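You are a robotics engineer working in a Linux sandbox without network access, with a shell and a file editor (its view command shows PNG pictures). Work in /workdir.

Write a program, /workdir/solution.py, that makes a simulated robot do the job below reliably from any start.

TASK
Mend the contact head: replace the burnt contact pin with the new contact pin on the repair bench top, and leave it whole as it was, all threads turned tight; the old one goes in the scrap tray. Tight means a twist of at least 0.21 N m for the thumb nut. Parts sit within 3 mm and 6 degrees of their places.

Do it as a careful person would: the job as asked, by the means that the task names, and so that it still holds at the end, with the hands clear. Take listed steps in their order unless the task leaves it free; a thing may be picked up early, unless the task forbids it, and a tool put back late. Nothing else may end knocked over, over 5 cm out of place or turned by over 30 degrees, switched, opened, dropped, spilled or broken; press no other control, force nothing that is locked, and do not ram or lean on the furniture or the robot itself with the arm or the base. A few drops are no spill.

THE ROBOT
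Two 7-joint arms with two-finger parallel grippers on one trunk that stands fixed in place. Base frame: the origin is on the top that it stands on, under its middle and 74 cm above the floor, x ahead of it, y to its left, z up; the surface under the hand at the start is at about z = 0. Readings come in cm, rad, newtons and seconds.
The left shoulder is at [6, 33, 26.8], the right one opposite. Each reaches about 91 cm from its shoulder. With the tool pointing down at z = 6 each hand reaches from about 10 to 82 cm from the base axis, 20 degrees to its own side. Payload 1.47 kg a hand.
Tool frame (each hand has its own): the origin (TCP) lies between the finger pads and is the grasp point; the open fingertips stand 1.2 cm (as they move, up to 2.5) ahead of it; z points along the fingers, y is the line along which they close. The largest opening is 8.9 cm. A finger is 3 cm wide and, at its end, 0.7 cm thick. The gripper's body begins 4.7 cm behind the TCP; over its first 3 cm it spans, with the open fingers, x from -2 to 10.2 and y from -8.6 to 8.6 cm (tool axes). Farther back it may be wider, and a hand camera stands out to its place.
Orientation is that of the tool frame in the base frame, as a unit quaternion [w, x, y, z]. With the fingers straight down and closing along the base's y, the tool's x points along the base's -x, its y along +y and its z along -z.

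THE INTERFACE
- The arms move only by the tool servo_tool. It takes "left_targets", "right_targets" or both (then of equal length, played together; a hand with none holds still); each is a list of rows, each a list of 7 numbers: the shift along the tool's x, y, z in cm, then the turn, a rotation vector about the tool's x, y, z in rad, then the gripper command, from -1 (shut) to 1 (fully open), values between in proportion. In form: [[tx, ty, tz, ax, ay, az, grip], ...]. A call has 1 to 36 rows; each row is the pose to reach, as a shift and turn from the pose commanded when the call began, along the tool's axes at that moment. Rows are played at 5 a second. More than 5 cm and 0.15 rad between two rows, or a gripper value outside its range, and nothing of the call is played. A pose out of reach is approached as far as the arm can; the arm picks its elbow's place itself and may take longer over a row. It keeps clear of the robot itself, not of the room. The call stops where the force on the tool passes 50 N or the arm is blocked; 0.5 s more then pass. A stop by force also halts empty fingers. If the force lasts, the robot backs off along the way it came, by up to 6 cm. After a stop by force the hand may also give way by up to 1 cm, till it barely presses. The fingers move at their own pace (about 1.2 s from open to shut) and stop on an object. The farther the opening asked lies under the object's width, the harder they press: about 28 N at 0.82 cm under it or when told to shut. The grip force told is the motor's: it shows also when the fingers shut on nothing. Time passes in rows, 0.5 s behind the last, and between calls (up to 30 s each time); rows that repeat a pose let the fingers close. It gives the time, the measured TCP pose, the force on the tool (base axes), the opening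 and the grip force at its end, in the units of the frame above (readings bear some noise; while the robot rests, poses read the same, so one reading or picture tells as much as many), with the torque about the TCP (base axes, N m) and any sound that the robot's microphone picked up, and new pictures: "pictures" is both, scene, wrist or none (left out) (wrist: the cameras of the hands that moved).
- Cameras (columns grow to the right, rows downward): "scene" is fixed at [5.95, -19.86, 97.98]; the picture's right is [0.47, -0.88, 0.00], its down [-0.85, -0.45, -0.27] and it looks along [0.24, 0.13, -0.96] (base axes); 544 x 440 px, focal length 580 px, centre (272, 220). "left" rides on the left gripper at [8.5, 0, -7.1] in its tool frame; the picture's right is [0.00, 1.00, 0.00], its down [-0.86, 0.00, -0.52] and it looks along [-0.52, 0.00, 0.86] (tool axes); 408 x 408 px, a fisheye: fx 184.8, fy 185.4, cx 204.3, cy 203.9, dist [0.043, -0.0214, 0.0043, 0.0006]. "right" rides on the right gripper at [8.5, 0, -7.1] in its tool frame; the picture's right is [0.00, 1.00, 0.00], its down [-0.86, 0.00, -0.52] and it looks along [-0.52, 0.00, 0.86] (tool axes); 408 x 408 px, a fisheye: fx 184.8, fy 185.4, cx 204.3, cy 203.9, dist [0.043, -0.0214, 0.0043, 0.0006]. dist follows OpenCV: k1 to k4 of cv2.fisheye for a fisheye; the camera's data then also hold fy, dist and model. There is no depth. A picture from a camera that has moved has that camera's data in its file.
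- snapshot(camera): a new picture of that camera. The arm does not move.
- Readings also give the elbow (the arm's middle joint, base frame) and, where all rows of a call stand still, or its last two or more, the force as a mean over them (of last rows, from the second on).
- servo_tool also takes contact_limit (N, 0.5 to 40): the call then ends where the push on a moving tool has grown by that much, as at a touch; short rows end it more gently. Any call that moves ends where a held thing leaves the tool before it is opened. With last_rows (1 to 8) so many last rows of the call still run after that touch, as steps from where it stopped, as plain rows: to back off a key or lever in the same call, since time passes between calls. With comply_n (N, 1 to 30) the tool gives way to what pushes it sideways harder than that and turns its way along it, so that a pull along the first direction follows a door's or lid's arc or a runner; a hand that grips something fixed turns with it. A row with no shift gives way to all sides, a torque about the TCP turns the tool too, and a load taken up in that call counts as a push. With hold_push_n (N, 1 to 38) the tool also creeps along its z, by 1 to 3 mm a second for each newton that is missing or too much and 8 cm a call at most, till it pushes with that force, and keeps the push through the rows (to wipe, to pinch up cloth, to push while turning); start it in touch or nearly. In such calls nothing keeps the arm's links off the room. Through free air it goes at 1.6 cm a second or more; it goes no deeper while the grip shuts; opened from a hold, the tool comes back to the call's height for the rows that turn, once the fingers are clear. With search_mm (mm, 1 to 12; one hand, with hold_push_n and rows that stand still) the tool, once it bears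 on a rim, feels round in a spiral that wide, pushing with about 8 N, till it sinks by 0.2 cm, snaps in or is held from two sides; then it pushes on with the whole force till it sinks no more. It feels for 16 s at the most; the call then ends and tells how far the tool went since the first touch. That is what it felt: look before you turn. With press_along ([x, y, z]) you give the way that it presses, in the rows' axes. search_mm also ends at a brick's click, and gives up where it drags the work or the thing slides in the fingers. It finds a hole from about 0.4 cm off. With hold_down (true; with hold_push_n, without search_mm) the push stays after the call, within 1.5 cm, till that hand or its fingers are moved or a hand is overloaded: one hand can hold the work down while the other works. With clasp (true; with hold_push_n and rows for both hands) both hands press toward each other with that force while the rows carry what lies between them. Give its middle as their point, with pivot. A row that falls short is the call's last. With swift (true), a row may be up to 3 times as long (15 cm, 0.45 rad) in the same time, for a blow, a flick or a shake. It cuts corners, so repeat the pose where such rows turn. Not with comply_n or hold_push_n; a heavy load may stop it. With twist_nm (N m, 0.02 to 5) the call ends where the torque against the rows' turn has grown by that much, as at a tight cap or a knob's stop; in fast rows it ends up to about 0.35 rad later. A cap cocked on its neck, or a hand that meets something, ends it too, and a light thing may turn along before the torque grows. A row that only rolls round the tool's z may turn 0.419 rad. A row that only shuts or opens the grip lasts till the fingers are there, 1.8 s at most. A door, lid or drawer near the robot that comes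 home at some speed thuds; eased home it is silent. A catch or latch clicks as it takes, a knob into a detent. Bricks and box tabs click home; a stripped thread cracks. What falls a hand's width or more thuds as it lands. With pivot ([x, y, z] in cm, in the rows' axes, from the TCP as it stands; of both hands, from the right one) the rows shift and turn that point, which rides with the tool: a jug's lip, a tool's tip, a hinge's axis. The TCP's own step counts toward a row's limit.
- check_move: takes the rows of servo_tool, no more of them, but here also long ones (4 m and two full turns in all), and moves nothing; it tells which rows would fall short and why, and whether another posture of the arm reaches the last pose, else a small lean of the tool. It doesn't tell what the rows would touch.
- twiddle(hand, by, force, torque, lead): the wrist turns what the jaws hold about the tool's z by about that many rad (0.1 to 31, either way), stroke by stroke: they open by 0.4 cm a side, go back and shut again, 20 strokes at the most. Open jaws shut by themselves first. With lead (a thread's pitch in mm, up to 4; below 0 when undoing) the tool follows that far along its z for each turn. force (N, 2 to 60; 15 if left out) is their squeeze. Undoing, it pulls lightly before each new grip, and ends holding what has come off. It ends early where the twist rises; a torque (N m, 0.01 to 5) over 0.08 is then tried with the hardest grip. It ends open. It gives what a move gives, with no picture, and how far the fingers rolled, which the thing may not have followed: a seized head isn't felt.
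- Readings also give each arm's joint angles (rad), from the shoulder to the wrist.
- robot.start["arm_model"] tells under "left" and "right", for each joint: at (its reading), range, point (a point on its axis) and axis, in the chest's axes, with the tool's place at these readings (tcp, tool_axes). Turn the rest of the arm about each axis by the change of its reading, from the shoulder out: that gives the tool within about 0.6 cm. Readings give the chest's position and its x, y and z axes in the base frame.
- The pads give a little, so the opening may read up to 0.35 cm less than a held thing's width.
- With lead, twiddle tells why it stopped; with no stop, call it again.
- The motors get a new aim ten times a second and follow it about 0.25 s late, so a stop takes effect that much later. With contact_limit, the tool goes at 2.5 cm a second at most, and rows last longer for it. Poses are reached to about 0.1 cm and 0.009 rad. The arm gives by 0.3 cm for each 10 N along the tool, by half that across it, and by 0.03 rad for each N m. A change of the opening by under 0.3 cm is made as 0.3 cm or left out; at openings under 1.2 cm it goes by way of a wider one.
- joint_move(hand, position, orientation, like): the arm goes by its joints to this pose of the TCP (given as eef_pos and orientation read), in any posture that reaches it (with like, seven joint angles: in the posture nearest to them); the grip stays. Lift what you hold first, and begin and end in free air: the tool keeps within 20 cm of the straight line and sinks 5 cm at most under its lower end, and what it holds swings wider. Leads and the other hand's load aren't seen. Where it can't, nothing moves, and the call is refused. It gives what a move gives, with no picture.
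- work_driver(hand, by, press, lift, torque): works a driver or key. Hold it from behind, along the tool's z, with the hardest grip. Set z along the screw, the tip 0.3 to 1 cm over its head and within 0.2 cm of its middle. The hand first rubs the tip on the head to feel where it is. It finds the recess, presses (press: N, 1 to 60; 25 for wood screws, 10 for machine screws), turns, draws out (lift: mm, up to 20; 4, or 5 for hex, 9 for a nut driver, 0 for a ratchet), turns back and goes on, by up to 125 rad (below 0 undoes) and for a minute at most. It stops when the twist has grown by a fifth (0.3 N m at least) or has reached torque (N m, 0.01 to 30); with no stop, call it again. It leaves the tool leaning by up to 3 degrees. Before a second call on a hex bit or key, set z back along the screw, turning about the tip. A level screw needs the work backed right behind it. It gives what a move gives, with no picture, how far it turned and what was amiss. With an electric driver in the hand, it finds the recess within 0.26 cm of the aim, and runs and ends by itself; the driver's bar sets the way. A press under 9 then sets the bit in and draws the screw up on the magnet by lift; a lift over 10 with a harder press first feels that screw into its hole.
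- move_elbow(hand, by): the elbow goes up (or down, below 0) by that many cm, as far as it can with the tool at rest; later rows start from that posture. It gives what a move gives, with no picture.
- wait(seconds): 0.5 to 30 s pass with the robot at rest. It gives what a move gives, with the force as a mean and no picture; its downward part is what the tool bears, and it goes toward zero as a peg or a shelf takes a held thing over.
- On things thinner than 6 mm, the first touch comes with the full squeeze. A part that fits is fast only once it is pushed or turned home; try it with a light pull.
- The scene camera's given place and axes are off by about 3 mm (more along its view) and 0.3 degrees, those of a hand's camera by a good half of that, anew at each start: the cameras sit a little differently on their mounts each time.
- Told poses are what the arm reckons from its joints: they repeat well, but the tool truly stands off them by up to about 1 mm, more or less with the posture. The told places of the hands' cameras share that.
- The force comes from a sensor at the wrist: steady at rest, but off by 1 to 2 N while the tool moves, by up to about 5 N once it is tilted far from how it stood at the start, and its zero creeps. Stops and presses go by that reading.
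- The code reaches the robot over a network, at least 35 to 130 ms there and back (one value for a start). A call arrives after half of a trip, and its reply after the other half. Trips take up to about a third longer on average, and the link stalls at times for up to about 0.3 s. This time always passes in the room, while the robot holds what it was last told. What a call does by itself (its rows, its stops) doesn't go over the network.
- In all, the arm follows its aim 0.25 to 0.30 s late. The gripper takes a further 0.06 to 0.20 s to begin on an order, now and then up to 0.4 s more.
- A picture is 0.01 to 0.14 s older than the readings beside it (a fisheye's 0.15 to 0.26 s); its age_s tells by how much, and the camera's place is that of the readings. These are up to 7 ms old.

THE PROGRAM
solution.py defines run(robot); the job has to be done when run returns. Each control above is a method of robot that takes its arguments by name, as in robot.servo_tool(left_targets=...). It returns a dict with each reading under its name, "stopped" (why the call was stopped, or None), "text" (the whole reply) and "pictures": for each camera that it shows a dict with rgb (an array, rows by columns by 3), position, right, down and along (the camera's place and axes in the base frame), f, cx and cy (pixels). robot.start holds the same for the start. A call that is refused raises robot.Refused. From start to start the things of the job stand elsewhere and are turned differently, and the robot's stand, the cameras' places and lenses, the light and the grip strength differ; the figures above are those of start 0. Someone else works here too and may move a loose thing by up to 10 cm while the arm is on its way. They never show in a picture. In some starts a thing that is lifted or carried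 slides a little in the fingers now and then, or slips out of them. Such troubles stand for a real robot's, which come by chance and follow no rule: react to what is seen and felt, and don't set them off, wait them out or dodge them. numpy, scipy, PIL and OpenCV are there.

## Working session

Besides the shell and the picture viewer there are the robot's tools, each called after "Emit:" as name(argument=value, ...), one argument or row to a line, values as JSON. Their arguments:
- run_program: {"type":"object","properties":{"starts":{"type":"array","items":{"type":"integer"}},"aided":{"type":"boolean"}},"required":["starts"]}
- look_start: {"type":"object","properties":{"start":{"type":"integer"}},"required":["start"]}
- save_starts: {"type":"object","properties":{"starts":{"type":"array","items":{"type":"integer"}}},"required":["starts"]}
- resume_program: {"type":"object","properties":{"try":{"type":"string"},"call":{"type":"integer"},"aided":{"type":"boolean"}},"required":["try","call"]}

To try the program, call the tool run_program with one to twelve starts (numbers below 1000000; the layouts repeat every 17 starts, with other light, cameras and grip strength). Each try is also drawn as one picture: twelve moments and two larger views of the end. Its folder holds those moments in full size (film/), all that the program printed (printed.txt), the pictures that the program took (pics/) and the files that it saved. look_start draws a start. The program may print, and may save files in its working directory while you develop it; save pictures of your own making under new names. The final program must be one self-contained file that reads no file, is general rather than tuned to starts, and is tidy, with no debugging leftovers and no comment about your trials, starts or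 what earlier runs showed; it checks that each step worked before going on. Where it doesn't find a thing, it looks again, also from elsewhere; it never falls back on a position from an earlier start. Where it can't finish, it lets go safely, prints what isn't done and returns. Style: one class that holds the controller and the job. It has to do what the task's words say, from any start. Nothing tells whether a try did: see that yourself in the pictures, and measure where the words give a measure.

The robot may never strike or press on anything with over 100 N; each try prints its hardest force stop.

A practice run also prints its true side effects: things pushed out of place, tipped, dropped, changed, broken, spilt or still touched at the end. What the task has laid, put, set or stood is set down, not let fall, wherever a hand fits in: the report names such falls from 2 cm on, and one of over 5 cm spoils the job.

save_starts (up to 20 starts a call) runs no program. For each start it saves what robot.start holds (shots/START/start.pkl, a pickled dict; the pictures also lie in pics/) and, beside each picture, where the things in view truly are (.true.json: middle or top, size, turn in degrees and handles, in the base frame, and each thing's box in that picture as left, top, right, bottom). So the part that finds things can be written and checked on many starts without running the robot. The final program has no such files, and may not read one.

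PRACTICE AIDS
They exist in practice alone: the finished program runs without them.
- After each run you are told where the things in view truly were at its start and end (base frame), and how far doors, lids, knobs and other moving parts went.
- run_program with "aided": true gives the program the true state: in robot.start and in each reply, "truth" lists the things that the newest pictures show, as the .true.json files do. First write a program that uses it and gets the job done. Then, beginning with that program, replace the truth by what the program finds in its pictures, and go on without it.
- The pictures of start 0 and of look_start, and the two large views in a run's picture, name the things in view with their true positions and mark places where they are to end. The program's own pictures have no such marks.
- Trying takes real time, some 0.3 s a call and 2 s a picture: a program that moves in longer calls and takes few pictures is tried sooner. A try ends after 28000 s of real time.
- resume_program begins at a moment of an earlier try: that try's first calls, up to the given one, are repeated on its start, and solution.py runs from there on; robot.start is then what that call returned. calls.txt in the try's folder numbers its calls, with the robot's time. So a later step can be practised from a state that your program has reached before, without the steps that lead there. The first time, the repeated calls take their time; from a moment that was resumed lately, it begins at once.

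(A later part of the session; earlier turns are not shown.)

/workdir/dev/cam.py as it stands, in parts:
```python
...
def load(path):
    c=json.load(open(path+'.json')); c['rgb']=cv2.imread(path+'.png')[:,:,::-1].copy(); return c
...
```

View /workdir/pics/a.png

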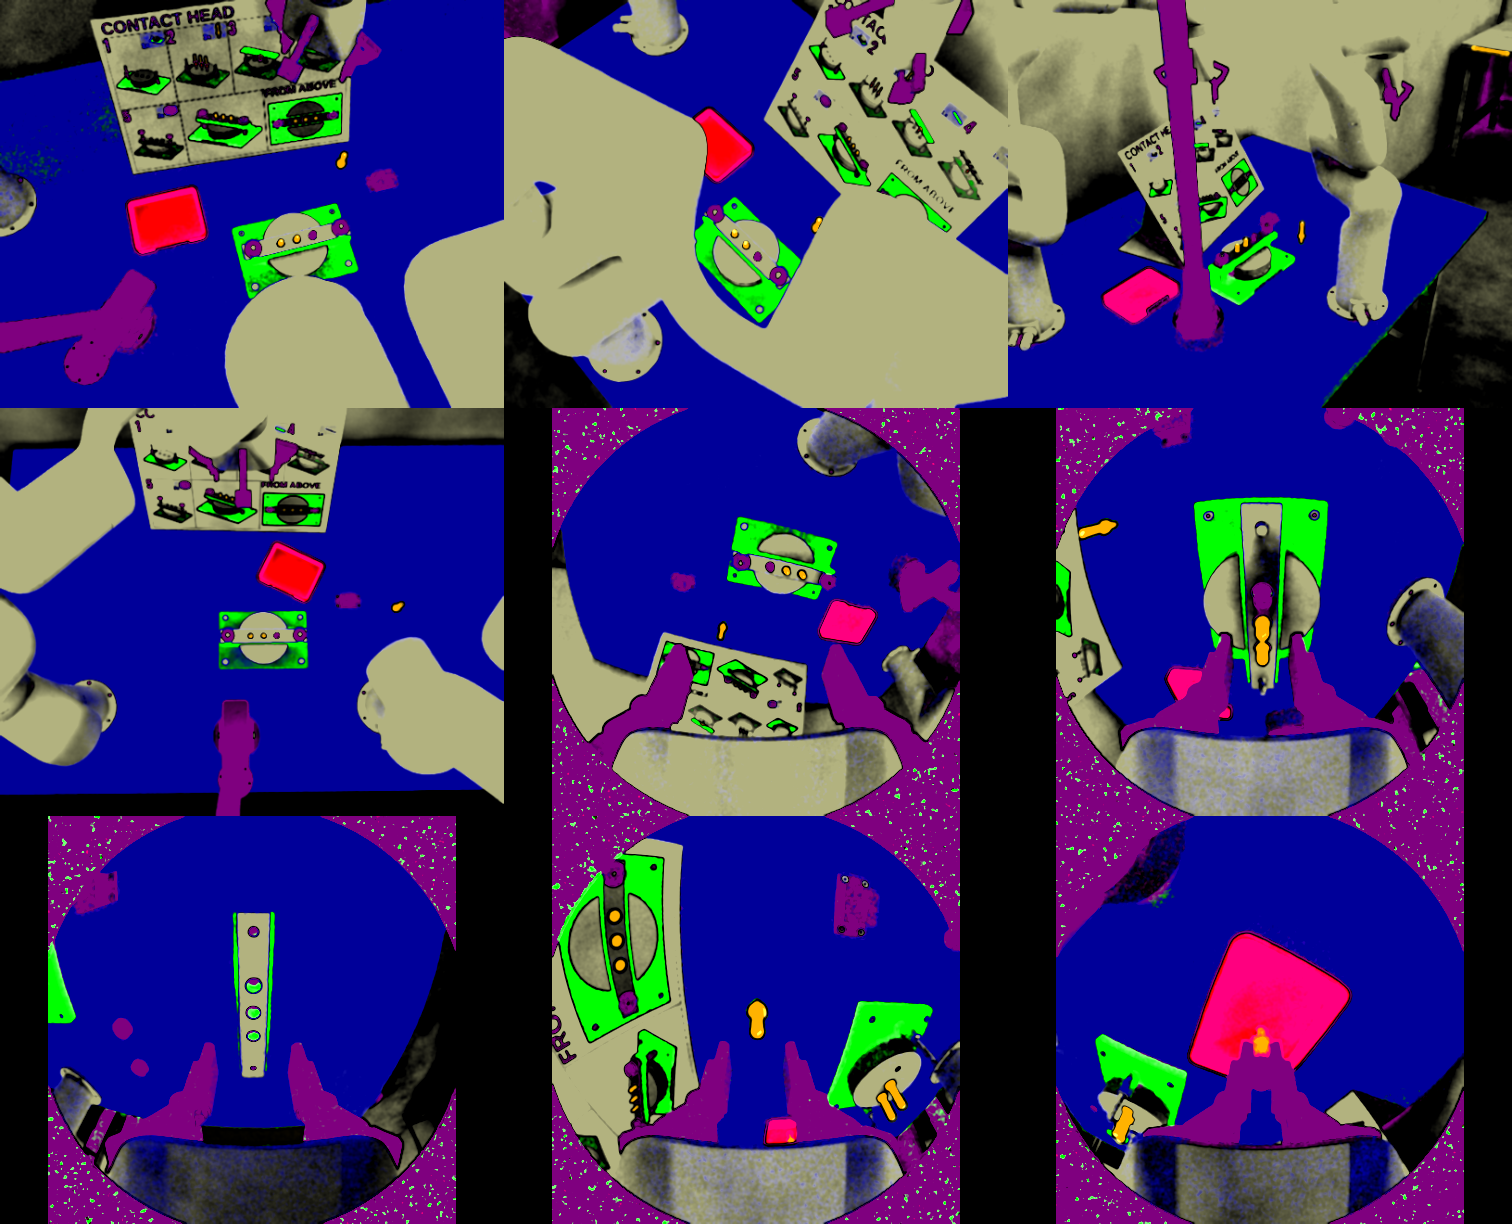

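```bash
cd /workdir; cat dev/t1.py; cat runs/012_start0/printed.txt | head -30; ls runs/011_start0; head -c 1500 runs/011_start0/calls.txt; grep -n "left the\|stopp\|contact" runs/011_start0/printed.txt | head -5; python3 - <<'E'
import pickle
s=pickle.load(open('/workdir/shots/0/start.pkl','rb')); print([k for k in s]); print(s['text'][:1500]); print(s['arm_model']['left'])
E
sed -n 1,45p runs/011_start0/printed.txt | cut -c1-190
```

```text
def run(robot):
    s=M(robot); s.hand=h='right'; s.gap[h]=0
    s.roll(0,gap=4.,hold=1); s.roll(2.5,tag='back'); s.move(gap=0,hold=2,tag='grip')
    for i in range(16):
        s.roll(-.05,hold=1,tag='tight')
        if i%4==3: s.look('t',['nut','body'])
 606.3 roll [31.39, -23.08, 9.9] F [0.2, -0.4, 0.1] T [0.06, 0.04, -0.01] gap 3.96 0.0 J7 2.53 el 54 
 608.2 back [31.4, -23.03, 9.92] F [0.2, -0.4, 0.1] T [0.04, 0.03, -0.01] gap 3.96 0.0 J7 0.32 el 55 
 609.8 grip [31.39, -23.12, 9.92] F [0.2, -3.8, 1.3] T [0.05, 0.05, 0.0] gap 2.96 27.8 J7 0.32 el 55 
 610.8 tight [31.38, -23.12, 9.92] F [2.1, -4.6, 0.1] T [0.03, 0.04, 0.13] gap 2.96 27.4 J7 0.36 el 55 
 611.8 tight [31.38, -23.13, 9.92] F [2.0, -4.8, 0.5] T [0.04, 0.02, 0.13] gap 2.96 28.0 J7 0.41 el 55 
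 612.7 tight [31.39, -23.13, 9.92] F [2.1, -4.1, 0.3] T [0.04, 0.08, 0.14] gap 2.96 28.1 J7 0.45 el 55 
 613.7 tight [31.38, -23.13, 9.92] F [1.7, -4.2, 0.5] T [0.03, 0.02, 0.11] gap 2.96 27.9 J7 0.49 el 55 
       t thumb nut [20.5, -12.5, 8.1] -38.0 0
       t thumb nut [31.3, -23.1, 8.1] -66.0 0
       t contact head body [25.9, -17.8, 4.6] -45.0 0
 615.8 tight [31.41, -23.16, 9.91] F [1.9, -4.6, 0.3] T [0.03, 0.05, 0.13] gap 2.96 27.9 J7 0.54 el 55 
 616.8 tight [31.4, -23.17, 9.91] F [2.5, -4.1, 0.3] T [-0.17, 0.06, 0.17] gap 2.96 28.1 J7 0.58 el 55 
 617.8 tight [31.4, -23.17, 9.91] F [1.6, -4.4, 0.5] T [0.0, 0.05, 0.18] gap 2.96 28.2 J7 0.62 el 55 
 618.7 tight [31.4, -23.17, 9.91] F [2.5, -3.6, 0.1] T [0.01, 0.13, 0.15] gap 2.96 27.8 J7 0.67 el 55 
       t thumb nut [20.5, -12.5, 8.1] -38.0 0
       t thumb nut [31.3, -23.1, 8.1] -77.0 0
       t contact head body [25.9, -17.8, 4.6] -45.0 0
 620.8 tight [31.4, -23.17, 9.91] F [2.1, -4.2, 0.1] T [-0.08, 0.01, 0.2] gap 2.96 27.6 J7 0.71 el 55 
 621.8 tight [31.4, -23.18, 9.91] F [1.6, -4.6, 0.8] T [-0.02, 0.04, 0.16] gap 2.96 27.4 J7 0.76 el 55 
 622.8 tight [31.38, -23.18, 9.91] F [2.0, -4.0, 0.2] T [-0.11, 0.15, 0.2] gap 2.96 27.9 J7 0.80 el 55 
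 623.7 tight [31.39, -23.18, 9.91] F [0.3, -5.1, 0.5] T [0.09, 0.11, 0.17] gap 2.96 28.0 J7 0.84 el 55 
       t thumb nut [20.5, -12.5, 8.1] -38.0 0
       t thumb nut [31.3, -23.1, 8.1] -89.0 0
       t contact head body [25.9, -17.8, 4.6] -45.0 0
 625.8 tight [31.39, -23.18, 9.9] F [-0.7, -5.7, 1.7] T [-0.03, 0.0, 0.22] gap 2.96 28.3 J7 0.89 el 55 
 626.8 tight [31.39, -23.19, 9.9] F [-1.6, -6.3, 2.5] T [0.03, -0.01, 0.24] gap 2.96 27.5 J7 0.93 el 55 
 627.7 tight [31.39, -23.19, 9.9] F [-1.8, -7.0, 2.6] T [0.15, -0.14, 0.19] gap 2.96 27.9 J7 0.98 el 55 
 628.7 tight [31.37, -23.18, 9.89] F [-0.1, -5.9, 1.1] T [0.05, 0.07, 0.28] gap 2.96 28.0 J7 1.02 el 55 
       t thumb nut [20.5, -12.5, 8.1] -38.0 0
       t thumb nut [31.3, -23.1, 8.1] -99.0 0
calls.txt
film
film.png
log.pkl
pics
printed.txt
solution.py
1 1.2 s servo_tool
2 3.5 s servo_tool
3 4.3 s servo_tool
4 6.9 s servo_tool
5 7.7 s servo_tool
6 8.7 s wait
7 8.8 s snapshot
8 11.3 s servo_tool
9 12.3 s servo_tool
10 13.3 s wait
11 13.4 s snapshot
12 16.4 s servo_tool
13 17.1 s servo_tool
14 18.2 s wait
15 18.2 s snapshot
16 21.2 s servo_tool
17 22.0 s servo_tool
18 23.0 s wait
19 23.1 s snapshot
20 29.6 s servo_tool
21 30.4 s servo_tool
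22 31.4 s wait
23 31.5 s snapshot
24 33.3 s servo_tool
25 35.2 s servo_tool
26 36.3 s wait
27 36.3 s snapshot
28 40.3 s servo_tool
29 44.5 s servo_tool
30 48.9 s servo_tool
31 49.9 s servo_tool
32 50.6 s servo_tool
33 55.0 s servo_tool
34 59.6 s servo_tool
35 63.8 s servo_tool
36 68.2 s servo_tool
37 72.6 s servo_tool
38 77.2 s servo_tool
39 81.5 s servo_tool
40 86.1 s servo_tool
41 87.3 s servo_tool
42 88.1 s servo_tool
43 92.9 s servo_tool
44 97.3 s servo_tool
45 98.7 s servo_tool
46 99.7 s servo_tool
47 100.7 s wait
48 100.8 s snapshot
49 105.5 s servo_tool
50 106.3 s servo_tool
51 107.7 s servo_tool
52 108.7 s wait
53 108.8 s snapshot
54 110.6 s servo_tool
55 111.8 s servo_tool
56 112.8 s servo_tool
57 113.8 s wait
58 113.9 s snapshot
59 114.9 s servo_tool
60 120.0 s servo_tool
61 120.8 s servo_tool
62 121.8 s wait
63 122.0 s snapshot
64 123.8 s servo_tool
65 125.7 s servo_tool
66 126.8 s wait
67 126.8 s snapshot
68 130.8 s servo_tool
69 135.0 s servo_tool
70 139.4 s servo_tool
71 143.3 s servo_tool
72 147.7 s servo_tool
73 152.0 s servo_tool
74 156.4 s servo_tool
75 160.8 s servo_tool
11:  49.9 pull [20.62, -12.49, 10.26] F [-3.8, -2.3, 1.1] T [-0.01, 0.07, 0.03] gap 2.96 22.2 J7 -2.66 el 54 stopped in ): the force on the tool changed by as much as was asked; the 
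16:  87.3 pull [20.48, -12.54, 10.68] F [-5.1, -3.2, 1.1] T [-0.04, 0.09, 0.0] gap 2.96 22.0 J7 -2.62 el 54 stopped in ): the force on the tool changed by as much as was asked; the 
25: 110.6 move [34.49, -37.61, 2.68] F [0.2, 0.0, 0.4] T [0.0, 0.05, 0.01] gap 3.0 20.9 J7 -0.94 el 57 stopped in ): the force on the tool changed by as much as was asked; the 
47: 195.9 move [29.56, -42.54, 2.68] F [0.4, 0.1, 0.2] T [-0.01, 0.05, 0.0] gap 2.96 21.7 J7 -0.85 el 56 stopped in ): the force on the tool changed by as much as was asked; the 
59: 211.3 move [26.03, -17.8, 11.9] F [0.6, -0.1, 0.0] T [0.0, 0.1, -0.01] gap 1.64 0.0 J7 1.07 el 52 stopped in ): the held thing left the tool; the commanded pose is now the
['stopped', 'text', 'clock', 'left_eef_pos', 'left_orientation', 'left_ft_force', 'left_wrist_torque', 'left_finger_gap', 'left_grasp_force', 'left_joint angles', 'left_elbow', 'right_eef_pos', 'right_orientation', 'right_ft_force', 'right_wrist_torque', 'right_finger_gap', 'right_grasp_force', 'right_joint angles', 'right_elbow', 'chest position', 'chest axes', 'pictures', 'arm_model']
clock: 0.0
left_eef_pos: [46.21, 1.25, 26.63]
left_orientation: [-0.001, 0.0, 1.0, 0.001]
left_ft_force: [0.0, 0.0, 0.0]
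left_wrist_torque: [0.0, 0.0, 0.0]
left_finger_gap: 8.88
left_grasp_force: 0.1
left_joint angles: [0.442, 0.126, 0.241, 1.784, -0.031, 1.237, -2.45]
left_elbow: [13.4, 28.08, 55.21]
right_eef_pos: [44.97, -44.1, 29.83]
right_orientation: [0.0, 0.0, 1.0, 0.0]
right_ft_force: [0.0, 0.0, 0.0]
right_wrist_torque: [0.0, 0.0, 0.0]
right_finger_gap: 8.88
right_grasp_force: 0.0
right_joint angles: [-1.161, -0.36, 0.757, 2.091, 0.251, 1.325, 2.642]
right_elbow: [6.61, -25.41, 55.6]
chest position: [0.0, -0.0, 26.79]
chest axes: [[1.0, -0.0002, 0.0], [0.0002, 1.0, 0.0], [0.0, 0.0, 1.0]]
{'at': [0.44157, 0.12531, 0.24155, 1.78303, -0.03194, 1.23831, -2.44957], 'range': [[-3.05433, 3.05433], [-2.02458, 2.05949], [-3.05433, 3.05433], [-0.05236, 3.15905], [-3.05433, 3.05433], [-1.65806, 3.10669], [-3.05433, 3.05433]], 'point': [[6.0, 33.0, 0.0], [6.0, 33.0, 0.0], [9.31, 31.43, 29.07], [13.35, 28.14, 28.44], [40.38, 6.07, 24.53], [40.38, 6.07, 24.53], [46.22, 1.23, 14.82]], 'axis': [[0.0, 0.0, -1.0], [0.4274, 0.9041, 0.0], [-0.113, 0.0534, -0.9922], [0.6295, 0.7764, -0.0299], [-0.7277, 0.6026, 0.3277], [0.6379, 0.7701, 0.0002], [0.0009, -0.001, 1.0]], 'slides': [False, False, False, False, False, False, False], 'tcp': [46.21, 1.25, -0.16], 'tool_axes': [[-1.0, -0.0003, 0.0009], [-0.0003, 1.0, 0.001], [-0.0009, 0.001, -1.0]]}
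   3.5 travel [24.03, 14.44, 49.99] F [0.2, 0.0, -0.1] T [0.0, 0.03, -0.01] gap 1.96 0.1 J7 -2.45 el 54 
   6.9 travel [29.55, -21.34, 29.97] F [-0.1, 0.1, -0.1] T [0.0, 0.01, -0.01] gap 8.88 0.0 J7 2.04 el 47 
  11.3 travel [24.55, -16.37, 15.03] F [-0.1, 0.2, 0.1] T [-0.02, -0.01, 0.01] gap 8.88 0.0 J7 1.05 el 49 
  16.4 travel [24.6, -19.25, 14.95] F [0.0, 0.3, -0.1] T [-0.03, 0.01, 0.0] gap 8.88 0.0 J7 -0.33 el 50 
  21.2 travel [27.5, -19.2, 15.0] F [0.0, 0.1, 0.1] T [-0.03, 0.02, 0.01] gap 8.88 0.0 J7 -1.72 el 53 
  29.6 travel [20.61, -12.43, 13.01] F [0.1, 0.1, 0.1] T [-0.01, 0.01, 0.01] gap 4.44 0.1 J7 2.06 el 45 
  33.3 move [20.59, -12.45, 10.07] F [0.1, 0.1, 0.3] T [-0.01, 0.02, 0.0] gap 4.44 0.1 J7 2.04 el 47 
  35.2 grip [20.66, -12.46, 10.09] F [0.4, 0.2, 0.2] T [-0.02, 0.03, 0.0] gap 2.96 21.5 J7 2.04 el 47 
  40.3 roll [20.61, -12.47, 10.19] F [1.4, 1.6, -3.6] T [-0.02, 0.01, 0.03] gap 2.96 21.2 J7 -2.67 el 54 
  48.9 roll [20.67, -12.45, 10.26] F [2.7, -1.9, -2.0] T [0.02, -0.02, -0.02] gap 2.96 21.3 J7 -2.66 el 54 
  49.9 pull [20.62, -12.49, 10.26] F [-3.8, -2.3, 1.1] T [-0.01, 0.07, 0.03] gap 2.96 22.2 J7 -2.66 el 54 stopped in ): the force on the tool changed by as much as was asked; the 
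  59.6 roll [20.68, -12.46, 10.4] F [3.2, -1.2, -3.9] T [-0.01, 0.01, 0.0] gap 3.0 21.3 J7 -2.65 el 54 
  68.2 roll [20.66, -12.46, 10.45] F [3.8, -1.4, -4.0] T [0.02, 0.01, -0.02] gap 2.96 21.9 J7 -2.64 el 54 
  77.2 roll [20.66, -12.47, 10.63] F [3.0, -0.7, -3.8] T [-0.02, -0.04, -0.02] gap 2.96 21.5 J7 -2.64 el 54 
  86.1 roll [20.67, -12.43, 10.71] F [3.6, -0.6, -3.3] T [0.01, -0.01, -0.02] gap 2.96 22.2 J7 -2.63 el 54 
  87.3 pull [20.48, -12.54, 10.68] F [-5.1, -3.2, 1.1] T [-0.04, 0.09, 0.0] gap 2.96 22.0 J7 -2.62 el 54 stopped in ): the force on the tool changed by as much as was asked; the 
  97.3 roll [20.65, -12.42, 11.05] F [0.1, 0.1, -0.3] T [-0.02, 0.03, 0.01] gap 3.0 21.7 J7 -2.62 el 54 
  98.7 pull [20.67, -12.41, 11.66] F [0.2, 0.2, -0.2] T [-0.04, 0.04, -0.01] gap 3.0 21.7 J7 -2.62 el 54 
  99.7 move [20.6, -12.45, 15.14] F [0.1, 0.1, -0.2] T [-0.02, 0.02, 0.0] gap 3.0 22.3 J7 -2.61 el 52 
       nut_held thumb nut [20.4, -12.6, 13.2] -39.0 0
       nut_held thumb nut [31.3, -23.1, 8.1] -44.0 0
 105.5 travel [34.49, -37.62, 14.06] F [0.0, 0.3, -0.2] T [-0.05, 0.0, 0.01] gap 3.0 21.6 J7 -0.90 el 55 
       nut_carry thumb nut [34.6, -37.4, 2.1] 160.0 0
       nut_carry thumb nut [31.3, -23.1, 8.1] -44.0 0
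 110.6 move [34.49, -37.61, 2.68] F [0.2, 0.0, 0.4] T [0.0, 0.05, 0.01] gap 3.0 20.9 J7 -0.94 el 57 stopped in ): the force on the tool changed by as much as was asked; the 
 111.8 move [34.48, -37.61, 2.68] F [0.1, 0.1, 0.3] T [-0.01, 0.03, 0.0] gap 4.36 0.1 J7 -0.94 el 57 
 112.8 move [34.5, -37.59, 8.73] F [0.6, 0.0, 0.5] T [-0.01, 0.09, 0.0] gap 4.36 0.2 J7 -0.91 el 56 
       nut_parked thumb nut [34.6, -37.5, 0.8] 160.0 0
       nut_parked thumb nut [31.3, -23.1, 8.1] -44.0 0
 120.0 travel [31.35, -23.21, 13.02] F [0.2, 0.0, 0.2] T [-0.01, 0.04, -0.01] gap 4.36 0.0 J7 2.28 el 52 
 123.8 move [31.39, -23.12, 10.07] F [0.3, 0.1, 0.3] T [-0.02, 0.05, 0.0] gap 4.36 0.1 J7 2.28 el 53 
 125.7 grip [31.36, -23.1, 10.07] F [0.2, 0.3, 0.3] T [-0.03, 0.09, -0.03] gap 3.0 21.8 J7 2.28 el 53 
 130.8 roll [31.36, -23.15, 10.19] F [1.6, 2.0, -6.1] T [-0.01, 0.04, 0.02] gap 3.0 21.0 J7 -2.52 el 55 
 139.4 roll [31.35, -23.14, 10.24] F [0.6, 2.2, -3.6] T [0.06, 0.02, 0.02] gap 2.96 21.4 J7 -2.50 el 55 
 147.7 roll [31.38, -23.15, 10.36] F [1.4, 0.7, -6.4] T [-0.01, 0.05, -0.02] gap 2.96 21.4 J7 -2.52 el 55 
 156.4 roll [31.36, -23.16, 10.47] F [1.6, 0.9, -5.8] T [0.0, 0.05, 0.02] gap 2.96 22.0 J7 -2.50 el 55 
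 165.3 roll [31.37, -23.16, 10.56] F [1.3, 1.3, -5.3] T [0.01, 0.06, 0.02] gap 3.0 21.9 J7 -2.49 el 54 
 174.3 roll [31.35, -23.16, 10.7] F [1.3, 0.8, -5.3] T [0.0, 0.04, 0.02] gap 2.96 21.2 J7 -2.48 el 54 
 183.1 roll [31.42, -23.17, 11.02] F [0.3, -0.1, -0.3] T [0.0, 0.06, -0.02] gap 2.96 21.3 J7 -2.48 el 54 
 184.5 pull [31.39, -23.18, 11.59] F [0.4, 0.1, -0.4] T [-0.02, 0.07, 0.0] gap 2.96 21.8 J7 -2.48 el 54 
 185.5 move [31.35, -23.18, 15.12] F [0.5, 0.0, -0.4] T [0.0, 0.08, -0.01] gap 2.96 21.9 J7 -2.47 el 53 
       nut_held thumb nut [34.6, -37.5, 0.8] 160.0 0
       nut_held thumb nut [31.3, -23.2, 13.2] -39.0 0
 190.7 travel [29.49, -42.5, 14.04] F [0.5, 0.0, -0.2] T [0.01, 0.07, 0.0] gap 2.96 21.2 J7 -0.84 el 52 
       nut_carry thumb nut [34.6, -37.5, 0.8] 160.0 0
```

```bash
cd /workdir; grep -n "check_move" dev/*.py | head -5; python3 - <<'E'
import pickle,numpy as np
w=lambda a:(a+np.pi)%(2*np.pi)-np.pi
for i in range(17):
    s=pickle.load(open(f'/workdir/shots/{i}/start.pkl','rb')); o=[]
    for h,y in(('left',33),('right',-33)):
        p=s[h+'_eef_pos']; az=np.arctan2(p[1]-y,p[0]-6); o+=[h,'az %.2f rho %.2f'%(az,w(np.pi-az)),np.round(s[h+'_joint angles'],1).tolist(),s[h+'_orientation'][2]]
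    print(i,*o)
E
grep -h "short\|reach" runs/00[6-8]*/printed.txt | cut -c1-330 | sort | uniq -c | sort -rn | head -8; sed -n 55,62p runs/011_start0/printed.txt | cut -c1-200
```

```text
dev/e5.py:17:                o=robot.check_move(right_targets=rows); t=o['text']
0 left az -0.67 rho -2.47 [0.4, 0.1, 0.2, 1.8, -0.0, 1.2, -2.4] 1.0 right az -0.28 rho -2.86 [-1.2, -0.4, 0.8, 2.1, 0.3, 1.3, 2.6] 1.0
1 left az -0.81 rho -2.33 [0.7, 0.3, 0.1, 1.4, -0.0, 1.4, -2.3] 1.0 right az -0.62 rho -2.53 [-0.9, -0.3, 0.3, 2.1, 0.1, 1.4, 2.4] 1.0
2 left az 0.55 rho 2.60 [-0.8, -0.4, 0.2, 2.0, 0.1, 1.5, 2.5] 1.0 right az 0.72 rho 2.42 [0.6, 0.2, 0.1, 1.6, -0.0, 1.4, -2.4] 1.0
3 left az 0.25 rho 2.89 [-0.8, -0.5, 0.4, 2.2, 0.2, 1.5, 2.7] 1.0 right az 0.81 rho 2.33 [0.7, 0.3, 0.1, 1.5, -0.0, 1.3, -2.3] 1.0
4 left az 0.18 rho 2.96 [-0.8, -0.6, 0.5, 2.2, 0.3, 1.5, 2.7] 1.0 right az 0.72 rho 2.42 [0.6, 0.2, 0.1, 1.5, -0.0, 1.5, -2.4] 1.0
5 left az -0.78 rho -2.36 [0.7, 0.3, 0.1, 1.6, -0.0, 1.2, -2.3] 1.0 right az -0.33 rho -2.81 [-1.0, -0.4, 0.6, 2.2, 0.2, 1.3, 2.6] 1.0
6 left az 0.34 rho 2.80 [-1.4, -0.4, 0.9, 2.0, 0.3, 1.4, 2.5] 1.0 right az 0.68 rho 2.46 [0.5, 0.3, 0.3, 1.5, -0.1, 1.3, -2.4] 1.0
7 left az -0.65 rho -2.50 [0.4, 0.1, 0.2, 1.8, -0.0, 1.3, -2.5] 1.0 right az -0.44 rho -2.70 [-1.1, -0.4, 0.5, 2.2, 0.2, 1.3, 2.5] 1.0
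8 left az -0.04 rho -3.10 [1.0, -0.9, -0.6, 2.3, -0.4, 1.7, -2.6] 1.0 right az 0.67 rho 2.47 [0.5, 0.1, 0.2, 1.6, -0.0, 1.4, -2.5] 1.0
9 left az -0.70 rho -2.44 [0.5, 0.2, 0.2, 1.5, -0.0, 1.5, -2.4] 1.0 right az -0.23 rho -2.91 [-0.9, -0.5, 0.5, 2.1, 0.2, 1.5, 2.7] 1.0
10 left az -0.87 rho -2.27 [0.8, 0.1, 0.1, 1.7, -0.0, 1.4, -2.3] 1.0 right az -0.36 rho -2.78 [-0.9, -0.7, 0.4, 2.2, 0.2, 1.6, 2.5] 1.0
11 left az -0.70 rho -2.44 [0.5, 0.2, 0.2, 1.6, -0.0, 1.4, -2.4] 1.0 right az -0.31 rho -2.83 [-1.2, -0.3, 0.8, 2.2, 0.2, 1.2, 2.6] 1.0
12 left az -0.90 rho -2.25 [0.8, 0.1, 0.2, 1.6, -0.0, 1.4, -2.2] 1.0 right az -0.34 rho -2.80 [-1.0, -0.4, 0.5, 2.0, 0.2, 1.4, 2.6] 1.0
13 left az 0.44 rho 2.70 [-0.8, -0.6, 0.2, 2.2, 0.1, 1.5, 2.6] 1.0 right az 0.72 rho 2.42 [0.6, 0.2, 0.1, 1.6, -0.0, 1.4, -2.4] 1.0
14 left az -0.73 rho -2.41 [0.6, 0.2, 0.2, 1.5, -0.0, 1.4, -2.4] 1.0 right az -0.37 rho -2.77 [-1.3, -0.4, 0.8, 2.1, 0.3, 1.3, 2.5] 1.0
15 left az -0.71 rho -2.43 [0.6, 0.2, 0.1, 1.4, -0.0, 1.5, -2.4] 1.0 right az -0.16 rho -2.98 [-1.0, -0.6, 0.6, 2.3, 0.4, 1.4, 2.6] 1.0
16 left az -0.72 rho -2.42 [0.5, 0.2, 0.2, 1.5, -0.0, 1.4, -2.4] 1.0 right az -0.53 rho -2.61 [-1.1, -0.4, 0.4, 2.1, 0.2, 1.4, 2.4] 1.0
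      4 every row is in reach
      1 right hand would fall short: row 8, 9, 10, 11 (row 8: the arm would meet the robot's body; short by 0.0 cm and 0.559 rad; another posture of the arm reaches the last pose)
      1 right hand would fall short: row 1, 2, 3, 4, 5, 6, 7, 8, 9, 10, 11, 12, 13, 14, 15, 16, 17, 18, 19, 20, 21, 22, 23 (row 1: the arm would meet the robot's body; short by 21.8 cm and 0.297 rad; no clear posture reaches the last pose from here; it does with the tool turned by [0.262, 0.0, 0.0] rad about the base axes)
      1 [20.8, -21.6, 17] {'stopped': None, 'every row is in reach': ''}
      1 [20.8, -21.6, 10] {'stopped': None, 'every row is in reach': ''}
      1 [15.8, 1.4, 10] {'stopped': None, 'every row is in reach': ''}
      1 [13.6, -5.4, 10] {'stopped': None, 'every row is in reach': ''}
      1 3.0 6 24 az 1.57 r 57 XXXXXXXXXXXXXXX (row 1: the arm would meet the robot's body; short by 39.3 c
 206.8 move [26.01, -17.82, 9.14] F [0.5, 0.0, 0.3] T [-0.01, 0.1, 0.0] gap 3.84 0.1 J7 1.07 el 53 
 208.6 grip [25.99, -17.83, 9.13] F [-0.2, -0.4, 0.2] T [0.0, 0.09, 0.02] gap 2.6 24.3 J7 1.07 el 53 
       bar_grip guide bar [25.9, -17.8, 6.1] -44.0 0
       bar_grip clamp bar [25.9, -17.8, 7.0] -45.0 0
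 211.3 move [26.03, -17.8, 11.9] F [0.6, -0.1, 0.0] T [0.0, 0.1, -0.01] gap 1.64 0.0 J7 1.07 el 52 stopped in ): the held thing left the tool; the commanded pose is now the
       bar_held contact pin [23.9, -15.9, 6.3] -44.0 0
       bar_held contact pin [25.9, -17.8, 6.3] -44.0 0
       bar_held contact pin [45.5, -11.5, 3.1] -67.0 0
```

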